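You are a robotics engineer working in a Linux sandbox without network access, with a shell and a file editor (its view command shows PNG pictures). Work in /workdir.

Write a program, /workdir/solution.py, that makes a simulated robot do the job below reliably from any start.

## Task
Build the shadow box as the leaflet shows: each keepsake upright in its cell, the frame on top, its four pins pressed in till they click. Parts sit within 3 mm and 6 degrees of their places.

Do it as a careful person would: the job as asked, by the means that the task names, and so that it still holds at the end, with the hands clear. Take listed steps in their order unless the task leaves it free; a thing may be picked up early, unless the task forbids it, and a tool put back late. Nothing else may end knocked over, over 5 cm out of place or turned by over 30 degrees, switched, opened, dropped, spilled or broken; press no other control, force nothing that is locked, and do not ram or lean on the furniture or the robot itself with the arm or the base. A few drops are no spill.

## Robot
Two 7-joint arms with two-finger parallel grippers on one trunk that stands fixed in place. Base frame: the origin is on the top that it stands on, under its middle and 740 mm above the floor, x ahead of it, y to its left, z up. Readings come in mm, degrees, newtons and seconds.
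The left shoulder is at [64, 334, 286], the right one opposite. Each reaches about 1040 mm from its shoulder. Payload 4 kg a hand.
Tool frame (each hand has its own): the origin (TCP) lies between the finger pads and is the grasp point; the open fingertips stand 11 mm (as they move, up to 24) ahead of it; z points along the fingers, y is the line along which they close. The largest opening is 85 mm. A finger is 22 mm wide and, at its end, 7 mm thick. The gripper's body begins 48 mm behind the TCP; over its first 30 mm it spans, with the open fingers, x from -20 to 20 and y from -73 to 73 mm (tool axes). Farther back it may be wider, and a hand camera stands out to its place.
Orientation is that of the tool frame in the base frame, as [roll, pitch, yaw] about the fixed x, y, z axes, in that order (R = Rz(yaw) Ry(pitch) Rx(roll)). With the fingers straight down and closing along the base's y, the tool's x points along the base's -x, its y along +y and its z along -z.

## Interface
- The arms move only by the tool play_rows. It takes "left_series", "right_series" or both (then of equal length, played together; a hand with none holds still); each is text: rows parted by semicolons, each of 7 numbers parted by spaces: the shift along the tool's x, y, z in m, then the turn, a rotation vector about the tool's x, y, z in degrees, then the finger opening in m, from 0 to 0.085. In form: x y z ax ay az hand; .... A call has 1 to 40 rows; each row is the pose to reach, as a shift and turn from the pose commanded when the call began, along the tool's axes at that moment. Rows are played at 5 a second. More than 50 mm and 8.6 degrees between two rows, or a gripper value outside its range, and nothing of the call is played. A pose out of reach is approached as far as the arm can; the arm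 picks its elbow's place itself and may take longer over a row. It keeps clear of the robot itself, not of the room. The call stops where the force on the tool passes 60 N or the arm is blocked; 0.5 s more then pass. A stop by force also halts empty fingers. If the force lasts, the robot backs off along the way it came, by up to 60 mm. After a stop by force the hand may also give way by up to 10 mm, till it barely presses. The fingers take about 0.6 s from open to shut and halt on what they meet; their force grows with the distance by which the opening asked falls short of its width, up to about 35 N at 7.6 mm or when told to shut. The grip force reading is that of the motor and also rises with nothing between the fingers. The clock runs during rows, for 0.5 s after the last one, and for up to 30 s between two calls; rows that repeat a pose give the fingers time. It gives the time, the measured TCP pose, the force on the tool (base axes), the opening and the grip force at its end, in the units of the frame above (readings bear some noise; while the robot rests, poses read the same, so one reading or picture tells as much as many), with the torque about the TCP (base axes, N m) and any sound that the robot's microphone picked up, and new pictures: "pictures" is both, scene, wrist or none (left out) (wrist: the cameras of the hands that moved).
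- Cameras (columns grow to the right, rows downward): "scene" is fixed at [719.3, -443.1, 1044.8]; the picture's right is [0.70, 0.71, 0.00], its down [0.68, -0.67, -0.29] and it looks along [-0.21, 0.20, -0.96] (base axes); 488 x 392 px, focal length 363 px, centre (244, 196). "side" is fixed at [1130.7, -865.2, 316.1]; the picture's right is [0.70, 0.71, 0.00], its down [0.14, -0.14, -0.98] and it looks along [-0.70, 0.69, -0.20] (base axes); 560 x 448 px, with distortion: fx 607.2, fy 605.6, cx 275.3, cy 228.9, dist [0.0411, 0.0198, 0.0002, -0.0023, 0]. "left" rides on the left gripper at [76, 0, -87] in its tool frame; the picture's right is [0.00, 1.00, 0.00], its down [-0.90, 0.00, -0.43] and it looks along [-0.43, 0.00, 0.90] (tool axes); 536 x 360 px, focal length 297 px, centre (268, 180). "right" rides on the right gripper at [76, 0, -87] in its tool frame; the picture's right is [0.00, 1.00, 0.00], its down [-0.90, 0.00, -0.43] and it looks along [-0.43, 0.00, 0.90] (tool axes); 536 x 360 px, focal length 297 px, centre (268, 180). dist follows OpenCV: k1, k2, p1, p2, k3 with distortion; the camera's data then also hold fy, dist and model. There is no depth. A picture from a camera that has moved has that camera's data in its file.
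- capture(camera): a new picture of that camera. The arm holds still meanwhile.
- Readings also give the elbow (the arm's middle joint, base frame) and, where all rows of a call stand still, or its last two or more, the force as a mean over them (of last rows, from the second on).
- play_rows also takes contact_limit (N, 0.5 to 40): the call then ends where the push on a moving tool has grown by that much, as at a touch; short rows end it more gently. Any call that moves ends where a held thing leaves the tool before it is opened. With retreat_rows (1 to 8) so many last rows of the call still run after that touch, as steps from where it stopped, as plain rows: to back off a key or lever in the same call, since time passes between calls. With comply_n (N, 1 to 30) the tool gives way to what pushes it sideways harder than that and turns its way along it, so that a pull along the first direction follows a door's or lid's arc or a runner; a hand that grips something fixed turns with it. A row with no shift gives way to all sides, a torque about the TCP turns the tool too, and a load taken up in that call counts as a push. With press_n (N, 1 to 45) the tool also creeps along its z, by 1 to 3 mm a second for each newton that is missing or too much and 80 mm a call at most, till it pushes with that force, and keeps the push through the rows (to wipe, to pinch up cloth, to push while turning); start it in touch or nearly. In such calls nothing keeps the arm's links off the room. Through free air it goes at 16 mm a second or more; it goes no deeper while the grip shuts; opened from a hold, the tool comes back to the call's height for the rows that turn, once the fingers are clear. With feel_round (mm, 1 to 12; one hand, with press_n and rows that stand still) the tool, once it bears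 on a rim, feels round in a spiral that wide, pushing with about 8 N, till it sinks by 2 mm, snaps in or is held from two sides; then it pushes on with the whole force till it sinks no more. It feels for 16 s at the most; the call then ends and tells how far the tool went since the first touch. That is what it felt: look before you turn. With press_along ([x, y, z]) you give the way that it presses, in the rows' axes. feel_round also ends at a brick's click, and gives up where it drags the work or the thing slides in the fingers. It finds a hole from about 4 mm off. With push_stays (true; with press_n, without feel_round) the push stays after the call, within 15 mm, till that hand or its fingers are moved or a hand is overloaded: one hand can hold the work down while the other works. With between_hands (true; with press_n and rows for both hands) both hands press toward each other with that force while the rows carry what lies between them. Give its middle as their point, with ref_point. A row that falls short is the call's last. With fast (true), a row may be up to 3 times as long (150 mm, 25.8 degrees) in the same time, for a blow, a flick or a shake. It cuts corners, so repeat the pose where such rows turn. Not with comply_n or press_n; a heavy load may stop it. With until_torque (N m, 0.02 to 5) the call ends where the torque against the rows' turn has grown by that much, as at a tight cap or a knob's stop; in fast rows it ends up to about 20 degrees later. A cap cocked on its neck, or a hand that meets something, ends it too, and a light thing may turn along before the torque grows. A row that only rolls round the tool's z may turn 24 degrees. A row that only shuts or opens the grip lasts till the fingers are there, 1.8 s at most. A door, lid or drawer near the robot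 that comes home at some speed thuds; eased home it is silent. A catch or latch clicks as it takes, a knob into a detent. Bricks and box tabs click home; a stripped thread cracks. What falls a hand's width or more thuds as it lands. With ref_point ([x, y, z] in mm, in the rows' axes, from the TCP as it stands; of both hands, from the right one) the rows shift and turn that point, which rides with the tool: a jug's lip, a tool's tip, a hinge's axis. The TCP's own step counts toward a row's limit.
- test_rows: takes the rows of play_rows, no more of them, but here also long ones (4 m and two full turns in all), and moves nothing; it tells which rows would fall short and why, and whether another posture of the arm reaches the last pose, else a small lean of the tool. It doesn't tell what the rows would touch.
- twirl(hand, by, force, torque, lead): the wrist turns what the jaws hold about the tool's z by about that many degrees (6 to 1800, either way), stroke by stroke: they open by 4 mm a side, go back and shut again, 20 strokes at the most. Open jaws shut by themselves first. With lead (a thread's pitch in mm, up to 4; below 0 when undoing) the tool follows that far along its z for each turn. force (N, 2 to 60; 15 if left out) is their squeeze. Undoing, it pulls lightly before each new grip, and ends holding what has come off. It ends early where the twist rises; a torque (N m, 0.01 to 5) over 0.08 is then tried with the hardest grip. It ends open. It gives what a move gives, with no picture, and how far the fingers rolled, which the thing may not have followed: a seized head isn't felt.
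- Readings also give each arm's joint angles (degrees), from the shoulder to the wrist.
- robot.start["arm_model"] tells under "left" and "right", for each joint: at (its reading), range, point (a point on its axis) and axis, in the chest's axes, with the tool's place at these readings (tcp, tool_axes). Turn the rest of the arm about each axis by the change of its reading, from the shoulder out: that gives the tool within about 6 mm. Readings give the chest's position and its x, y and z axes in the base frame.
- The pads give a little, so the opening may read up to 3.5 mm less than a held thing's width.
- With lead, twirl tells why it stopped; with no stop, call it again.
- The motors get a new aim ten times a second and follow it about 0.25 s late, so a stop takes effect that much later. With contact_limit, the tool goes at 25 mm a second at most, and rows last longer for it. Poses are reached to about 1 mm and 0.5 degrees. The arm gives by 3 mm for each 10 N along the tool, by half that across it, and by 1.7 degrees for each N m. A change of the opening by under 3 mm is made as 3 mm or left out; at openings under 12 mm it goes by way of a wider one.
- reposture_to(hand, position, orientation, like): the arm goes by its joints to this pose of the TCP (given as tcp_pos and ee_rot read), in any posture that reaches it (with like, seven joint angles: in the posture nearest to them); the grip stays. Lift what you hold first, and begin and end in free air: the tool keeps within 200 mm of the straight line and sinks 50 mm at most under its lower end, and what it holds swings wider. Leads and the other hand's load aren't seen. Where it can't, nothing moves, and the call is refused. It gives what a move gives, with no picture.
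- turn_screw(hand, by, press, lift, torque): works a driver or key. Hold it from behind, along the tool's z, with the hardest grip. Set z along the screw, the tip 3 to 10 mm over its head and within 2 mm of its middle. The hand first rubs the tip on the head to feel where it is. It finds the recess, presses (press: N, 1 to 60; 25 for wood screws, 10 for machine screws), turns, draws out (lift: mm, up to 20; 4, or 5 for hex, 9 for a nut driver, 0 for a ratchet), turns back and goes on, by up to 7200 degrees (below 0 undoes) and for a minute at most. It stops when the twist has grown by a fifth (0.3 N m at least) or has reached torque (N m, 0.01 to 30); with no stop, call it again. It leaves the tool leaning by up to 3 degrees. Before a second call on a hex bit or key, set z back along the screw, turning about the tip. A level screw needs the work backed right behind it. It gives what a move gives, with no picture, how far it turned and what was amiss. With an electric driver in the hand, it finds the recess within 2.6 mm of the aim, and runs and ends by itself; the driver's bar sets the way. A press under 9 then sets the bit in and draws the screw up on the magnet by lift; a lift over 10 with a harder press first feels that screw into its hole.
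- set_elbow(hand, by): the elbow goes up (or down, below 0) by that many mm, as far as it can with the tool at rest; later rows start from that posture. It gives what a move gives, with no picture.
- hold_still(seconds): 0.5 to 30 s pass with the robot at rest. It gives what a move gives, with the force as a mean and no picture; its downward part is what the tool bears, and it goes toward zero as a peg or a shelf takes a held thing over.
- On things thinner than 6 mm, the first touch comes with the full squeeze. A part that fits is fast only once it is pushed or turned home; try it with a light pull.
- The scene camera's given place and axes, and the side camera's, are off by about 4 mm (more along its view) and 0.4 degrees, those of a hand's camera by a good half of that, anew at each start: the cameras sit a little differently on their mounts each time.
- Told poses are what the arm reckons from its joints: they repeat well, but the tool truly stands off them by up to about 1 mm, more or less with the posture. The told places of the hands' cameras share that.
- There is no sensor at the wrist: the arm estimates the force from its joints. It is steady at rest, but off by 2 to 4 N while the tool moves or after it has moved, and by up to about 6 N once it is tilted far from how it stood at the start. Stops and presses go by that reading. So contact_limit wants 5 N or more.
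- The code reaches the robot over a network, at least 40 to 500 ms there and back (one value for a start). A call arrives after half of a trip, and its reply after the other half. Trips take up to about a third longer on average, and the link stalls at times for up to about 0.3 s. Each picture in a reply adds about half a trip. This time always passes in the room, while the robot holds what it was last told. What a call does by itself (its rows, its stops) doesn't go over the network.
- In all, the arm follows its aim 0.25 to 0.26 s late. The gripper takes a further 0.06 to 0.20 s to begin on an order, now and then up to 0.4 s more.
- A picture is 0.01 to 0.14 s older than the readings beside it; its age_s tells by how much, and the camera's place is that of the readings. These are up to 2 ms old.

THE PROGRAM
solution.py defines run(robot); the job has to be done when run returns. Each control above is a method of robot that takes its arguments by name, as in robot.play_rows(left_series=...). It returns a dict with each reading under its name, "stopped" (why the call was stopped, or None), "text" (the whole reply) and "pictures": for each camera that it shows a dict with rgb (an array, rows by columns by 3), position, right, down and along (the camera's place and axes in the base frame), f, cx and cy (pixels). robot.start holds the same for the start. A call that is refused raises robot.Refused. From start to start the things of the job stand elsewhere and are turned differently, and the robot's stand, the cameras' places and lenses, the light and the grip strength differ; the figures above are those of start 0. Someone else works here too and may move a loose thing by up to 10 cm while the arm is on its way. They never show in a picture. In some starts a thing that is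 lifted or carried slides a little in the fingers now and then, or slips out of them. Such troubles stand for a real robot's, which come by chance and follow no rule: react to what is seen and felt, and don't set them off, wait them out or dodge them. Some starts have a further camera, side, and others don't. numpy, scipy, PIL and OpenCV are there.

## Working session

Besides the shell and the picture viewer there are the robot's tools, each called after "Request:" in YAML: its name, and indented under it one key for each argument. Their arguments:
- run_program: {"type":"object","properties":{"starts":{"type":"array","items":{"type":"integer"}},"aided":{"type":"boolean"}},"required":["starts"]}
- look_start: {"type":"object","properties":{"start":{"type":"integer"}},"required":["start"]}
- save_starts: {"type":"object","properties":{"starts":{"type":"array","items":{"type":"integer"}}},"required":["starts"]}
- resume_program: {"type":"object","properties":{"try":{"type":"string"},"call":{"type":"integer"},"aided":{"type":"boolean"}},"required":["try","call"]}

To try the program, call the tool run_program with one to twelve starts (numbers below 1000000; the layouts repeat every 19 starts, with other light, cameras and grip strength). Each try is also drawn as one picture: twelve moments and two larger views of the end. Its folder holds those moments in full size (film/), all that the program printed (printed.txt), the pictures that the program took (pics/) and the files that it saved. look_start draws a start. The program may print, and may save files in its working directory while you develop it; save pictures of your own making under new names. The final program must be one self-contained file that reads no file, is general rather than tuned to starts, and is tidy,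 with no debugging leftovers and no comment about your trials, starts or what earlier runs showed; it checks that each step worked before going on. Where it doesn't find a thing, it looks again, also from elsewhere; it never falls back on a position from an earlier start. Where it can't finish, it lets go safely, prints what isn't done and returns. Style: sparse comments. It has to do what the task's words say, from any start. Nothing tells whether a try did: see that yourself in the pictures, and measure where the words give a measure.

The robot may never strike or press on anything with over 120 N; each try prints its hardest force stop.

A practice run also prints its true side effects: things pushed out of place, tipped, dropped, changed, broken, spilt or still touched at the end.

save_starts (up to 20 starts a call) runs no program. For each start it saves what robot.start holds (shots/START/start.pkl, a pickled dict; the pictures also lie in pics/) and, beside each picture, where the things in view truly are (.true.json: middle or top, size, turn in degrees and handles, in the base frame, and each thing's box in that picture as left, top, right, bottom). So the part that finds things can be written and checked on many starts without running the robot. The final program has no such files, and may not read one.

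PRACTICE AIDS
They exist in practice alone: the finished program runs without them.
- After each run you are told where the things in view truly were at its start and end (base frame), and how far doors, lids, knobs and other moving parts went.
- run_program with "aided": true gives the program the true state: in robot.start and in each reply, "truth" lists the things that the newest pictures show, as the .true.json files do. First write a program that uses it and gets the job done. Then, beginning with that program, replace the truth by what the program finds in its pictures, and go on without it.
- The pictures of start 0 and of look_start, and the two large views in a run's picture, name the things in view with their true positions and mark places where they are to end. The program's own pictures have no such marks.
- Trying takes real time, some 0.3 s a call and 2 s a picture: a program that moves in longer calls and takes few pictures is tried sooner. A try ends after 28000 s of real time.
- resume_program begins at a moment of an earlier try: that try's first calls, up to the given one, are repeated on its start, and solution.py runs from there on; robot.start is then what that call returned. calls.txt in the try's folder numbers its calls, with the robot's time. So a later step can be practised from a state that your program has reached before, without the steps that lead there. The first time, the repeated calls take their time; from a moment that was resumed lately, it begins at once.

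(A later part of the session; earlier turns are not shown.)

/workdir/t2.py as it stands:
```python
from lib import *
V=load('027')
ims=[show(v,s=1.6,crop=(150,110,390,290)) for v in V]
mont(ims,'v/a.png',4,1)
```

Request:
resume_program:
  try: "022_start16"
  call: 125

```text
start 16: the program ran to its end; ended at 240 s after 16 calls; force stops 0; side effects: tile board is still touched; sb star is still touched; sb star does not stay where it was left; picture: runs/027_start16/film.png
truly, at the start (base frame, mm): keepsake case middle [563.0, -182.0, 18.0], turned -2.0 degrees; lighthouse tile middle [298.0, -205.0, 19.0], turned -3.0 degrees; star tile middle [402.0, -76.0, 19.0], turned 19.0 degrees; boat tile middle [192.0, -304.0, 18.0], turned -64.0 degrees; compass tile middle [266.0, -115.0, 17.0], turned -31.0 degrees; heart tile middle [383.0, -282.0, 18.0], turned 2.0 degrees; bottle tile middle [310.0, 5.0, 10.0], turned -103.0 degrees; house tile middle [310.0, -307.0, 18.0], turned 93.0 degrees; photo tile middle [407.0, -205.0, 17.0], turned -176.0 degrees; spool tile middle [213.0, -205.0, 20.0], turned 0.0 degrees; long divider middle [792.0, -318.0, 17.0], turned 0.0 degrees; short divider middle [792.0, -252.0, 17.0], turned 0.0 degrees; long divider middle [792.0, -285.0, 17.0], turned 0.0 degrees; short divider middle [792.0, -219.0, 17.0], turned 0.0 degrees; glazed frame middle [793.0, -108.0, 20.0], turned 0.0 degrees; corner pin middle [168.0, -72.0, 9.0], turned 176.0 degrees
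truly, at the end (base frame, mm): keepsake case middle [563.0, -178.0, 18.0], turned -2.0 degrees; lighthouse tile middle [506.0, -126.0, 17.0], turned -2.0 degrees; star tile middle [418.0, -77.0, 22.0], turned 21.0 degrees; boat tile middle [210.0, -310.0, 17.0], turned -64.0 degrees; compass tile middle [282.0, -120.0, 16.0], turned -29.0 degrees; heart tile middle [401.0, -284.0, 17.0], turned 3.0 degrees; bottle tile middle [310.0, 5.0, 10.0], turned -103.0 degrees; house tile middle [328.0, -310.0, 18.0], turned 93.0 degrees; photo tile middle [424.0, -206.0, 17.0], turned -175.0 degrees; spool tile middle [230.0, -211.0, 20.0], turned 1.0 degrees; long divider middle [564.0, -152.0, 19.0], turned -2.0 degrees; short divider middle [593.0, -178.0, 19.0], turned 88.0 degrees; long divider middle [562.0, -203.0, 19.0], turned -2.0 degrees; short divider middle [534.0, -177.0, 19.0], turned 88.0 degrees; glazed frame middle [793.0, -105.0, 20.0], turned 0.0 degrees; corner pin middle [170.0, -75.0, 7.0], turned -99.0 degrees
```

```bash
cd /workdir && rm -f v/a.png; cut -c1-150 runs/027_start16/log.txt; sed -i "s/'026'/'027'/" t2.py; python3 t2.py
```

```text
   over t 223.10 at [212.2 -85.7  40. ] err [ 0.38 -0.39  0.    0.07 -0.08 -0.15] F [ 0.6 -0.5  4.3] w 0.00  
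   press t 225.20 at [212.9 -86.2  31.3] err [ 0.47 -1.24  8.7   0.47  0.02 -0.25] F [-1.  10.  44.5] w 0.00  
   slide t 226.90 at [398.9 -69.   39.7] err [-2.26  4.24 -0.91  0.29  0.    0.1 ] F [-12.1   1.1   1.1] w 28.50  
[ 0.02 -0.38  0.16] [-1.0, 9.9, 44.6]
   slide t 228.60 at [405.4 -72.1  39.5] err [ 1.42  2.93 -0.11 -0.09  0.2  -0.1 ] F [-6.5 -1.9 -0.3] w 28.50  
[-0.42 -0.31  0.13] [5.5, 4.4, 39.0]
   slide t 230.20 at [405.5 -71.9  39.5] err [-0.05  6.54 -0.3  -0.2   0.3  -0.01] F [-13.6  -2.3   2.8] w 28.50  
[-0.47 -0.24  0.06] [4.7, 4.9, 43.5]
   slide t 231.70 at [405.7 -71.8  39.5] err [-1.41 10.09 -0.47 -0.5   0.3  -0.01] F [-20.2  -1.8   4.7] w 28.50  
[-0.5  -0.09  0.  ] [4.7, 4.9, 43.4]
   slide t 233.30 at [405.9 -71.7  39.5] err [-2.76 13.64 -0.65 -0.99  0.2  -0.1 ] F [-27.1  -1.6   7. ] w 28.90  
[-0.52  0.04 -0.04] [4.8, 5.0, 43.3]
   slide t 235.00 at [415.1 -70.5  39.9] err [-2.14  8.33 -0.72 -0.87  0.2  -0.2 ] F [-17.2  -2.    3.7] w 28.90  
[-0.31 -0.18  0.15] [13.8, 5.2, 44.8]
   slide t 236.50 at [415.2 -70.2  40.1] err [-3.69 11.9  -1.12 -1.19  0.2  -0.1 ] F [-21.9  -1.2   4.8] w 28.50  
[-0.38  0.07 -0.03] [13.5, 5.1, 44.8]
   slide t 238.10 at [415.4 -70.   40.3] err [-5.11 15.41 -1.5  -1.47  0.2  -0.2 ] F [-28.6  -1.2   6.4] w 28.50  
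[-0.35  0.09 -0.09] [13.5, 5.2, 44.8]
   slide t 239.60 at [415.9 -69.9  40.4] err [-6.35 18.68 -1.75 -1.86  0.1  -0.3 ] F [-35.   -1.2   8.3] w 28.90  
[-0.34  0.15 -0.13] [13.5, 5.2, 44.7]
```

View /workdir/v/a.png

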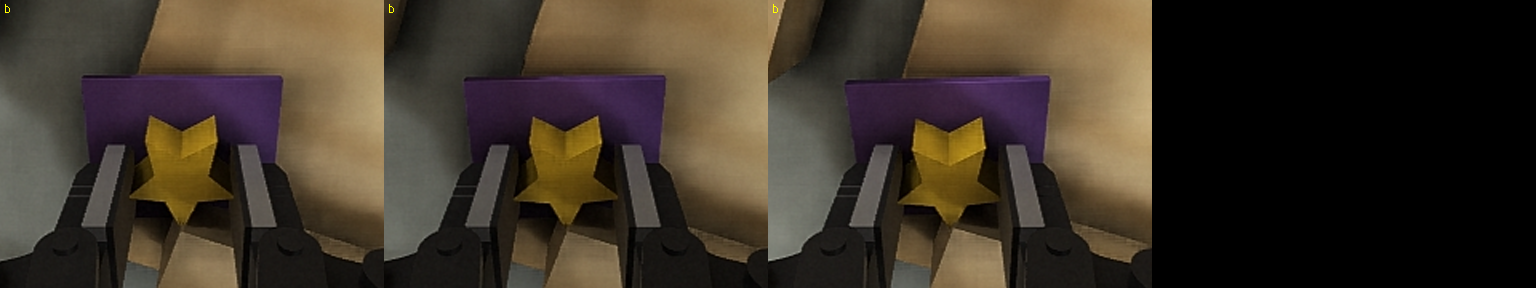

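```bash
cd /workdir && ls && wc -l src/*.py && cat build.py dev.py
```

```text
__pycache__
base.py
build.py
dev.py
exp.py
kin.py
lf.py
lg.py
lib.py
mont.py
ortho.py
pics
runs
shots
solution.py
src
start0
t1.py
t2.py
t3.py
t4.py
tiles.pkl
tt.py
v
  125 src/a_geometry.py
  169 src/b_arm.py
  245 src/c_vision.py
  173 src/d_parts.py
  327 src/e_job.py
 1039 total
import sys,glob
parts=sorted(glob.glob('/workdir/src/*.py'))+sys.argv[1:]
open('/workdir/solution.py','w').write(''.join(open(p).read() for p in parts))


# ---- dev
import pickle
np.set_printoptions(precision=2, suppress=True, linewidth=200)
LOG = []
def info(T): return np.round([*T[:3, 3], yaw_of(T), tilt_of(T)], 2)
def keep(name, view):
    LOG.append(dict(name=name, rgb=view.rgb.astype(np.uint8), told=view.told, f=view.f, side=view.arm and view.arm.side,
        mount=view.arm and view.arm.mount, corr=view.arm and view.arm.correction, width=view.arm.width, gain=view.arm.gain))
    pickle.dump(LOG[-1], open('views.pkl', 'ab'))
    return view
def st(a, n=''):
    r = a.reply
    print(n, 't', r['time'], 'at', a.at[:3, 3], 'err', between(a.aim, a.at), 'F', a.force, 'w', a.width, r['stopped'], [l for l in r['text'].split('\n') if 'reach' in l or 'sound' in l or 'hear' in l])
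_read = Arm.read
def _traced(self, reply):
    _read(self, reply)
    self.ncall = getattr(self, 'ncall', 0) + 1
    extra = [l for l in reply['text'].split('\n') if l.split(':')[0].replace('left_', '').replace('right_', '') not in
             ('time', 'tcp_pos', 'ee_rot', 'force', 'moment', 'grip_width', 'grip_force', 'joint angles', 'elbow', 'chest position', 'chest axes', 'stops so far') and 'joints allow' not in l]
    open('trace.txt', 'a').write(f"{reply['time']} {self.side} at {self.at[:3,3]} rot {reply[self.side+'_ee_rot']} q {self.q} F {self.force} w {self.width} {extra}\n")
Arm.read = _traced
def log(*a): open('log.txt', 'a').write(' '.join(f'{x:.2f}' if isinstance(x, (float, np.floating)) else str(x) for x in a) + '\n')
def st(a, n=''):
    r = a.reply
    log('  ', n, 't', r['time'], 'at', a.at[:3, 3], 'err', between(a.aim, a.at), 'F', a.force, 'w', a.width, (r['stopped'] or '')[:70], [l[:90] for l in r['text'].split('\n') if 'reach' in l or 'sound' in l or 'hear' in l] or '')
class Counting:
    """dev: counts calls so that checkpoints can be resumed"""
    def __init__(self, robot, n=0): self.r, self.n = robot, n
    def __getattr__(self, k):
        v = getattr(self.r, k)
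        if k in ('start', 'Refused'): return v
        def f(**kw):
            self.n += 1
            return v(**kw)
        return f
def checkpoint(job, name):
    robot = job.robot
    job.robot = job.left.robot = job.right.robot = None
    d = dict(job.__dict__); d['left'], d['right'] = dict(job.left.__dict__), dict(job.right.__dict__); d['working'] = job.working.side
    d['views'] = []
    for s in ('left', 'right'): d[s].pop('reply'); d[s].pop('chain')
    pickle.dump((robot.n, d), open(f'cp_{name}.pkl', 'wb')); log('CHECKPOINT', name, 'call', robot.n)
    job.robot = job.left.robot = job.right.robot = robot
def restore(robot, run, name):
    import glob
    n, d = pickle.load(open(glob.glob(f'/workdir/runs/{run}*/cp_{name}.pkl')[0], 'rb'))
    job = Job.__new__(Job); job.__dict__.update(d); job.robot = Counting(robot, n)
    for s in ('left', 'right'):
        a = Arm.__new__(Arm); a.__dict__.update(d[s]); a.robot = job.robot; a.chain = Chain(robot.start, s); a.reply = robot.start; setattr(job, s, a)
    job.working = getattr(job, d['working'])
    return job
```

```bash
cd /workdir && cat src/a_geometry.py src/b_arm.py
```

```text
"""Builds the shadow box: dividers, nine keepsake tiles, the glazed frame and its four pins.

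Lengths are in mm, angles in degrees, poses are 4x4 matrices in the robot's base frame.
"""
import re
from collections import namedtuple
from itertools import chain, product

import cv2
import numpy as np
from numpy.linalg import inv, norm
from scipy.ndimage import label
from scipy.spatial.transform import Rotation


class Setback(Exception):
    """Something went wrong that another try may mend."""


class Trouble(Exception):
    """A step that cannot be finished."""


# ---------------------------------------------------------------- geometry

def pose(position=(0, 0, 0), axes=np.eye(3)):
    T = np.eye(4)
    T[:3, :3], T[:3, 3] = axes, position
    return T


def shift(x=0., y=0., z=0.):
    return pose((x, y, z))


def turn(x=0., y=0., z=0.):
    return pose(axes=Rotation.from_rotvec([x, y, z], degrees=True).as_matrix())


def step(v):
    return shift(*v[:3]) @ turn(*v[3:6])


def between(A, B):
    """Shift and rotation vector that lead from pose A to pose B, in A's axes."""
    D = inv(A) @ B
    return np.r_[D[:3, 3], Rotation.from_matrix(D[:3, :3]).as_rotvec(degrees=True)]


def apply(T, points):
    return np.asarray(points, float) @ T[:3, :3].T + T[:3, 3]


def raised(T, by):
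    return shift(z=by) @ T


def at_height(T, z):
    return raised(T, z - T[2, 3])


def flat(x, y, z, yaw):
    return shift(x, y, z) @ turn(z=yaw)


def yaw_of(T):
    return np.degrees(np.arctan2(T[1, 0] - T[0, 1], T[0, 0] + T[1, 1]))


def tilt_of(T):
    return np.degrees(np.arccos(np.clip(T[2, 2], -1, 1)))


def levelled(T, z):
    return flat(T[0, 3], T[1, 3], z, yaw_of(T))


def apart(A, B):
    return norm(A[:2, 3] - B[:2, 3])


def wrap(angle, period=360.):
    return (angle + period / 2) % period - period / 2


def unit(v):
    return v / np.maximum(norm(v, axis=-1, keepdims=True), 1e-9)


def rectangle(width, height, x=0., y=0.):
    return np.array([[-1, -1], [1, -1], [1, 1], [-1, 1]]) * [width / 2, height / 2] + [x, y]


def disc(radius, x=0., y=0., sides=16):
    a = np.arange(sides) * 2 * np.pi / sides
    return np.c_[x + radius * np.cos(a), y + radius * np.sin(a)]


def lifted(polygon, z):
    return np.c_[polygon, np.full(len(polygon), z)]


def prism(polygon, low, high):
    return np.vstack([lifted(polygon, low), lifted(polygon, high)])


DOWN = np.diag([-1., 1., -1., 1.])


def pointing(yaw, lean=0.):
    """Fingers down, camera toward yaw + 180; a positive lean swings the fingers to the camera's side."""
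    return turn(z=yaw) @ DOWN @ turn(y=lean)


def fingertip(opening):
    """How far the fingertips stand ahead of the TCP."""
    return 24.3 - 57.15 * (1 - np.sqrt(1 - ((opening - 12) / 114.3) ** 2))


def finger_corners(opening):
    """Points up the outer corners of both fingers, in the tool frame."""
    profile = ([(8, 7.5, 0)] + [(11, 7.5, up) for up in range(3, 38, 2)]
               + [(7, 13, up) for up in np.arange(6.5, 38, 2)] + [(15, 33, 42), (20, 33, 70)])
    return np.array([(a * x, b * (opening / 2 + y), fingertip(opening) - up)
                     for (x, y, up), a, b in product(profile, (1, -1), (1, -1))])


# ---------------------------------------------------------------- arms

WRIST = 309.5
HAND = np.array([[0, 30, -25, 22], [0, -30, -25, 22], [70, 0, -100, 34],
                 [0, 0, -80, 40], [0, 0, -140, 45], [0, 0, -220, 46], [0, 0, -WRIST, 56]])


class Chain:
    """Kinematics of one arm, from the model that the robot gives at the start."""

    def __init__(self, start, side):
        model = start["arm_model"][side]
        chest = pose(start["chest position"], np.array(start["chest axes"]).T)
        self.zero = np.array(model["at"])
        self.low, self.high = np.array(model["range"]).T
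        self.points = apply(chest, model["point"])
        self.axes = unit(np.array(model["axis"]) @ chest[:3, :3].T)
        self.tool = chest @ pose(model["tcp"], np.array(model["tool_axes"]).T)

    def forward(self, q):
        turns = Rotation.from_rotvec(self.axes * np.radians(q - self.zero)[:, None]).as_matrix()
        T, points, axes = np.eye(4), [], []
        for point, axis, R in zip(self.points, self.axes, turns):
            points.append(apply(T, point))
            axes.append(T[:3, :3] @ axis)
            T = T @ pose(point - R @ point, R)
        return T @ self.tool, np.array(points), np.array(axes)

    def bearing(self, T):
        wrist = apply(T, (0, 0, -WRIST)) - self.points[0]
        return np.degrees(np.arctan2(wrist[1], wrist[0]))

    def inverse(self, T, swivel=0.):
        """Joint angles with the elbow up and the third joint at swivel, or None."""
        if not 240 < norm(apply(T, (0, 0, -WRIST)) - self.points[1]) < 734:
            return None
        q = np.array([self.bearing(T) * self.axes[0, 2], 30, swivel, 90, 0, 60, 0])
        q[6] = between(self.forward(q)[0], T)[5]
        free = [0, 1, 3, 4, 5, 6]
        for _ in range(40):
            here, points, axes = self.forward(q)
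            error = np.r_[(T - here)[:3, 3] / 300, Rotation.from_matrix((T @ inv(here))[:3, :3]).as_rotvec()]
            if np.abs(error).max() < 2e-3:
                return wrap(q)
            J = np.c_[np.cross(axes, here[:3, 3] - points) / 300, axes].T[:, free]
            d = np.linalg.solve(J.T @ J + 1e-4 * np.eye(6), J.T @ error)
            q[free] += np.degrees(d) * min(1, 0.5 / np.abs(d).max())
        return None

    def strain(self, T):
        """0 for an easy pose, more near a joint's end or a singular wrist, inf out of reach."""
        q = self.inverse(T)
        if q is None or not (14 < q[3] < 141 and 2 < q[5] < 112 and abs(q[4]) < 110 and abs(q[6]) < 168):
            return np.inf
        return (max(0, q[3] - 130) + max(0, 35 - q[3]) / 2 + max(0, 20 - q[5])
                + max(0, abs(q[6]) - 150) / 2 + max(0, abs(q[4]) - 45) / 5) / 10


class Arm:
    def __init__(self, robot, side):
        self.robot, self.side = robot, side
        self.chain = Chain(robot.start, side)
        self.read(robot.start)
        self.aim = self.at
        self.opening = min(85., self.width)
        self.mount = inv(self.at) @ camera_pose(robot.start["pictures"][side])
        self.correction = np.eye(4)
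        self.gain = np.ones(3, np.float32)

    def read(self, reply):
        side = self.side
        self.reply = reply
        axes = Rotation.from_euler("xyz", reply[side + "_ee_rot"], degrees=True).as_matrix()
        self.at = pose(reply[side + "_tcp_pos"], axes)
        self.width = reply[side + "_grip_width"]
        self.force = np.array(reply[side + "_force"])
        self.moment = np.array(reply[side + "_moment"])
        self.q = np.array(reply[side + "_joint angles"])

    def rows(self, way):
        return {self.side + "_series": "; ".join(
            " ".join(f"{v:.6f}" for v in [*between(self.aim, T) / [1e3, 1e3, 1e3, 1, 1, 1], opening / 1e3])
            for T, opening in way)}

    def play(self, poses, opening=None, **options):
        """One row for each pose. True if the last one was reached."""
        self.opening = self.opening if opening is None else float(np.clip(opening, 0, 85))
        for first in range(0, len(poses), 40):
            part = poses[first:first + 40]
            self.read(self.robot.play_rows(**self.rows([(T, self.opening) for T in part]), **options))
            stopped = self.reply["stopped"] or ""
            if "on the row's line" in stopped:
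                row = int(re.search(r"row (\d+)", stopped).group(1))
                A, B = ([self.aim] + part)[row - 1:row + 1]
                way = between(A, B)
                self.aim = A @ step(way * (between(A, self.at)[:3] @ way[:3]) / max(way[:3] @ way[:3], 1e-3))
            elif stopped or "out of reach" in self.reply["text"]:
                self.aim = self.at
            else:
                self.aim = part[-1]
                continue
            return False
        return True

    def line(self, goal, start=None, stride=30., swing=7.):
        start = self.aim if start is None else start
        d = between(start, goal)
        n = max(1, int(np.ceil(max(norm(d[:3]) / stride, norm(d[3:]) / swing))))
        return [start @ step(d * k / n) for k in range(1, n + 1)]

    def move(self, goal, opening=None, stride=30., **options):
        return self.play(self.line(goal, stride=stride), opening, **options)

    def grip(self, opening):
        self.play([self.aim] * 3, opening)
        return self.width

    def route(self, goal, height, start=None, q=None):
        """Up, across and down, turning the way that keeps the last joint in its range."""
        start, q = (self.aim, self.q) if start is None else (start, q)
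        A, B = (at_height(T, max(height, T[2, 3])) for T in (start, goal))
        target = self.chain.inverse(goal)
        yaws = [yaw_of(T @ DOWN) for T in (A, B)]
        leans = [between(np.eye(4), T @ inv(pointing(yaw))) for T, yaw in zip((A, B), yaws)]
        spin = wrap(yaws[1] - yaws[0])
        if target is not None:
            sense = self.chain.axes[0, 2]
            expected = sense * (target[[0, 4, 6]].sum() - q[[0, 4, 6]].sum() + 0.7 * q[2])
            spin += 360 * round((expected - spin) / 360)
        n = int(np.ceil(max(1, norm((B - A)[:3, 3]) / 38, (abs(spin) + norm((leans[1] - leans[0])[3:])) / 8)))
        across = []
        for t in np.arange(1, n + 1) / n:
            axes = turn(*(leans[0] * (1 - t) + leans[1] * t)[3:]) @ pointing(yaws[0] + spin * t)
            across.append(shift(*(A * (1 - t) + B * t)[:3, 3]) @ axes)
        up = self.line(A, start) if A[2, 3] > start[2, 3] + 1 else []
        return up + across + (self.line(goal, B) if B[2, 3] > goal[2, 3] + 1 else [])

    def travel(self, goal, height=0., opening=None):
        if not self.play(self.route(goal, height), opening):
            raise Setback(f"the {self.side} hand did not get where it was sent")
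        self.aim = self.aim @ step(0.25 * between(self.aim, self.at))

    def reaches(self, goals, height, opening):
        """Asks the robot whether it can go to these poses in turn."""
        way, start, q = [], self.aim, self.q
        for goal in goals:
            way += self.route(goal, height, start, q)[-2::-4][::-1] + [goal]
            start, q = goal, self.chain.inverse(goal)
        text = self.robot.test_rows(**self.rows([(T, opening) for T in way[:40]]))["text"]
        if "every row is in reach" not in text: log('  test_rows', text[:300])
        return "every row is in reach" in text

    def reposture(self, goal):
        q = self.chain.inverse(goal)
        angles = Rotation.from_matrix(goal[:3, :3]).as_euler("xyz", degrees=True)
        self.read(self.robot.reposture_to(hand=self.side, position=goal[:3, 3].tolist(),
                                          orientation=angles.tolist(), like=q.tolist()))
        self.aim = self.at if self.reply["stopped"] else goal

    def look(self):
        picture = self.robot.capture(camera=self.side)["pictures"][self.side]
        return View(picture, self)

    def camera_on(self, point, distance, axes, row=130):
        """Tool pose with these axes that shows the point in the given row of the picture."""
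        seen = apply(self.mount, unit(np.array([0, (row - 180) / 297, 1])) * distance)
        return shift(*(np.asarray(point) - apply(axes, seen))) @ axes
```

```bash
cd /workdir && cat src/c_vision.py
```

```text
# ---------------------------------------------------------------- pictures

def camera_pose(picture):
    u, _, vt = np.linalg.svd(np.c_[picture["right"], picture["down"], picture["along"]])
    return pose(picture["position"], u @ vt)


def gripper_blocks(opening):
    """Convex blocks round the fingers, in the tool frame."""
    tip, gap = fingertip(opening), opening / 2
    blocks = []
    for s in (1, -1):
        blocks.append(prism(rectangle(24, 9, 0, s * (gap + 3.5)), tip - 39, tip + 0.5))
        blocks.append(np.vstack([lifted(rectangle(17, 12, 0, s * (gap + 7)), tip - 17),
                                 lifted(rectangle(30, 26, 0, s * (gap + 15)), tip - 45)]))
        blocks.append(np.vstack([lifted(rectangle(41, 18, 0, s * (gap + 6)), tip - 38),
                                 lifted(rectangle(41, 70, 0, s * 40), -62)]))
    return blocks


class View:
    def __init__(self, picture, arm):
        self.rgb = picture["rgb"].astype(np.float32)
        self.f = picture["f"]
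        self.centre = np.array([picture["cx"], picture["cy"]]) - 0.5
        self.told = camera_pose(picture)
        self.arm = arm
        self.free = np.zeros(self.rgb.shape[:2], np.uint8)
        self.free[3:-3, 3:-3] = 1
        self.tool = self.told @ inv(arm.mount)
        for block in gripper_blocks(arm.width):
            self.hide(apply(self.tool, block))

    @property
    def pose(self):
        return self.told @ self.arm.correction

    @property
    def gain(self):
        return self.arm.gain

    def colours(self, points):
        """Balanced colours at the points, and which of them are in sight."""
        uv = self.project(points)[None]
        return sample(self.rgb, uv)[0] * self.gain, sample(self.free, uv, cv2.INTER_NEAREST)[0] > 0

    def project(self, points):
        p = apply(inv(self.pose), points)
        return self.centre + self.f * p[..., :2] / np.maximum(p[..., 2:], 1)

    def hull(self, points):
        return cv2.convexHull(np.round(self.project(points)).clip(-9999, 9999).astype(np.int32))

    def hide(self, points, mask=None, margin=3):
        mask = self.free if mask is None else mask
        hull = self.hull(points)
        cv2.fillConvexPoly(mask, hull, 0)
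        cv2.polylines(mask, [hull], True, 0, 2 * margin + 1)

    def overhead(self, image, grid, z):
        """The image as it would lie on the level z, and where it is known."""
        uv = self.project(np.dstack([grid, np.full(grid.shape[:2], z)]))
        return sample(image, uv), sample(self.free, uv, cv2.INTER_NEAREST) > 0


def sample(image, uv, how=cv2.INTER_LINEAR):
    uv = uv.astype(np.float32)
    return cv2.remap(image, uv[..., 0], uv[..., 1], how)


def alike(rgb, colour, spread=1.):
    """1 for the same colour, falling toward 0 sooner with hue than with brightness."""
    d = np.log(np.maximum(rgb, 0) + 12) - np.log(np.float32(colour) + 12)
    level = d.mean(-1, keepdims=True)
    return np.exp(-(((d - level) ** 2).sum(-1) / 0.15 ** 2 + level[..., 0] ** 2 / 0.45 ** 2) / (2 * spread ** 2))


def inside(polygon, spacing=1., margin=0.7):
    grid = np.array(list(product(np.arange(-30, 30.1, spacing), repeat=2)))
    return grid[[cv2.pointPolygonTest(np.float32(polygon), tuple(p), True) > margin for p in grid]]


def edges_of(polygon, z, spacing, outward=1, margin=0.):
    """Rows of point, tangent and outward normal along the sides of an anticlockwise polygon."""
    rows = []
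    for a, b in zip(polygon, np.roll(polygon, -1, 0)):
        length, (tx, ty) = norm(b - a), unit(b - a)
        n = max(1, int((length - 2 * margin) / spacing))
        for s in margin + (np.arange(n) + 0.5) / n * (length - 2 * margin):
            rows.append([a[0] + tx * s, a[1] + ty * s, z, tx, ty, 0, outward * ty, -outward * tx, 0])
    return np.array(rows)


def facing(edges, eye):
    """Whether the upright face below each edge shows from the eye."""
    return ((eye - edges[:, :3]) * edges[:, 6:]).sum(1) > 0


def silhouette(block, eye, spacing=2.5):
    """The outline of a convex block as the eye sees it, in rows like those of edges_of."""
    ahead = unit(block.mean(0) - eye)
    right = unit(np.cross(ahead, [0.3, 0.9, 0.1]))
    p = (block - eye) @ np.c_[right, np.cross(ahead, right), ahead]
    corners = block[cv2.convexHull(np.float32(100 * p[:, :2] / p[:, 2:]), returnPoints=False)[:, 0]]
    rows = []
    for a, b in zip(corners, np.roll(corners, -1, 0)):
        normal = unit(np.cross(b - a, a - eye))
        normal *= np.sign(normal @ (a - block.mean(0)))
        n = int(norm(np.cross(b - a, unit(a - eye))) / spacing + 0.7)
        n = max(n, 3) if n else 0
        rows += [[*(a + (b - a) * (k + 1) / (n + 1)), *unit(b - a), *normal] for k in range(n)]
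    return np.reshape(rows, (-1, 9))


class Marks:
    """Where one picture shows the edges of a part, searched across each edge near pose T."""

    def __init__(self, view, part, T, reach):
        self.view = view
        edges = part.outline(apply(inv(T), view.pose[:3, 3]), reach)
        free = view.free.copy()
        for block in part.blocks:
            view.hide(apply(T, block), free, 2)
        uv = view.project(apply(T, edges[:, :3]))
        along, outward = (view.project(apply(T, edges[:, :3] + 0.1 * edges[:, k:k + 3])) - uv for k in (3, 6))
        along = unit(along)
        across = along[:, ::-1] * [1, -1]
        across *= np.sign((across * outward).sum(1))[:, None]
        ends = uv[:, None] + across[:, None] * np.array([-1, 0, 1])[:, None] * min(reach, 3)
        seen = sample(free, ends, cv2.INTER_NEAREST).all(1)
        self.points, uv, along, self.across = edges[seen, :3], uv[seen], along[seen], across[seen]
        self.uv, self.strength = uv, np.zeros(len(uv))
        if not len(uv):
            return
        offsets = np.arange(-reach - 2.5, reach + 1.01, 0.25)
        line = uv[:, None] + offsets[:, None] * self.across[:, None]
        profile = sum(sample(view.rgb, line + s * along[:, None], cv2.INTER_CUBIC) for s in (-1, 0, 1)) / 3
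        profile *= view.gain
        drop, offsets = part.edge(profile[:, :-12], profile[:, 6:-6], profile[:, 12:]), offsets[9:-3]
        drop *= sample(free, line, cv2.INTER_NEAREST)[:, 9:-3]
        best = (drop * (1 - 0.3 * (offsets / reach) ** 2))[:, 1:-1].argmax(1) + 1
        a, b, c = (drop[np.arange(len(uv)), best + k] for k in (-1, 0, 1))
        found = offsets[best] + 0.25 * np.clip((a - c) / np.minimum(2 * (a - 2 * b + c), -1e-6), -1, 1)
        self.uv = uv + found[:, None] * self.across
        self.strength = np.clip(b / part.contrast - 0.5, 0, 1)

    def errors(self, T):
        """Misfit in pixels, and its slopes for a step of the part and for a step of the camera."""
        M = inv(self.view.pose) @ T
        p = apply(M, self.points)
        error = ((self.view.project(apply(T, self.points)) - self.uv) * self.across).sum(1)
        slope = np.c_[self.across, -(self.across * p[:, :2]).sum(1) / p[:, 2]] * self.view.f / p[:, 2:]
        own = slope @ M[:3, :3]
        return (error, np.c_[own, np.radians(np.cross(self.points, own))],
                -np.c_[slope, np.radians(np.cross(p, slope))])


PIXEL_NOISE = 0.5


def robust(error, strength, reach):
    return strength / (1 + (error / (0.25 * reach)) ** 2) / PIXEL_NOISE ** 2


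class Fit:
    """Pose of a part that best matches its edges in the views; slack is how far each axis may give."""

    def __init__(self, part, views, guess, slack, reaches=(8, 4, 2, 2)):
        T, stiffness = guess, np.diag(1 / np.square(slack))
        for reach in reaches:
            marks = [Marks(view, part, T, reach) for view in views]
            strength = np.concatenate([m.strength for m in marks])
            for _ in range(4):
                error, J = (np.concatenate(x) for x in zip(*(m.errors(T)[:2] for m in marks)))
                weighted = J.T * robust(error, strength, reach)
                H = weighted @ J + stiffness
                T = T @ step(np.linalg.solve(H, stiffness @ between(T, guess) - weighted @ error))
        self.pose, self.marks = T, marks
        self.points = np.concatenate([m.points for m in marks])
        self.matched = strength * (np.abs(error) < 0.8)
        self.count = self.matched.sum()
        self.share = self.count / max(len(error), 1)
        self.doubt = np.sqrt(np.diag(inv(H)))

    def share_where(self, chosen):
        return self.matched[chosen].sum() / max(chosen.sum(), 3)


def calibrate(arm, part, views, T):
    """Finds how the hand camera really sits, from views of one part that stands level."""
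    slack = np.r_[20, 20, 0.5, 0.02, 0.02, 5, 3, 3, 3, 0.4, 0.4, 0.4, [0.3, 0.3, 0.3, 0.04, 0.04, 0.04] * len(views)]
    stiffness, guess = np.diag(1 / slack ** 2), T
    for reach in (8, 4, 2, 2):
        marks = [Marks(view, part, T, reach) for view in views]
        for _ in range(4):
            H, g = stiffness.copy(), np.zeros(len(slack))
            g[:12] = stiffness[:12, :12] @ np.r_[between(T, guess), between(arm.correction, np.eye(4))]
            for k, m in enumerate(marks):
                error, of_part, of_camera = m.errors(T)
                J = np.zeros((len(error), len(slack)))
                J[:, :6], J[:, 6:12], J[:, 12 + 6 * k:18 + 6 * k] = of_part, of_camera, of_camera
                weighted = J.T * robust(error, m.strength, reach)
                H += weighted @ J
                g -= weighted @ error
            d = np.linalg.solve(H, g)
            T, arm.correction = T @ step(d[:6]), arm.correction @ step(d[6:12])
    return T


def area_grid(box, size):
    x0, x1, y0, y1 = box
    return np.dstack(np.meshgrid(np.arange(x0, x1, size), np.arange(y0, y1, size)))


def search(part, views, box, z, size, yaws, keep=3):
    """Level poses in the box at which the part's outline lies best on edges of its tone."""
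    grid = area_grid(box, size)
    edges = part.outline(np.array([0, 0, 1e4]), 8)
    total, known = np.zeros(grid.shape, np.float32), np.zeros(grid.shape[:2], np.float32)
    for view in views:
        tone, seen = view.overhead(part.tone(view.rgb * view.gain), grid, z)
        tone = cv2.GaussianBlur(tone, (0, 0), 0.8)
        slope = np.dstack([cv2.Sobel(tone, cv2.CV_32F, *d, scale=0.25) for d in ((1, 0), (0, 1))])
        seen = cv2.erode(seen.astype(np.uint8), np.ones((3, 3)))
        total += slope / (norm(slope, axis=2, keepdims=True) + part.contrast) * seen[..., None]
        known += seen
    total /= np.maximum(known, 1)[..., None]
    half = int(norm(edges[:, :2], axis=1).max() / size) + 2
    best, best_yaw = np.full(known.shape, -1.), np.zeros(known.shape)
    for yaw in yaws:
        R = turn(z=yaw)
        column, row = (np.round(apply(R, edges[:, :3])[:, :2] / size).astype(int) + half).T
        kernel = np.zeros((2 * half + 1, 2 * half + 1, 2), np.float32)
        np.add.at(kernel, (row, column), -apply(R, edges[:, 6:])[:, :2] / len(edges))
        score = sum(cv2.filter2D(total[..., k], -1, kernel[..., k], borderType=cv2.BORDER_CONSTANT) for k in (0, 1))
        best_yaw[score > best] = yaw
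        best = np.maximum(best, score)
    found = []
    for _ in range(keep):
        row, column = np.unravel_index(best.argmax(), best.shape)
        found.append(flat(*grid[row, column], z, best_yaw[row, column]))
        cv2.circle(best, (int(column), int(row)), int(12 / size), -1, -1)
    return found
```

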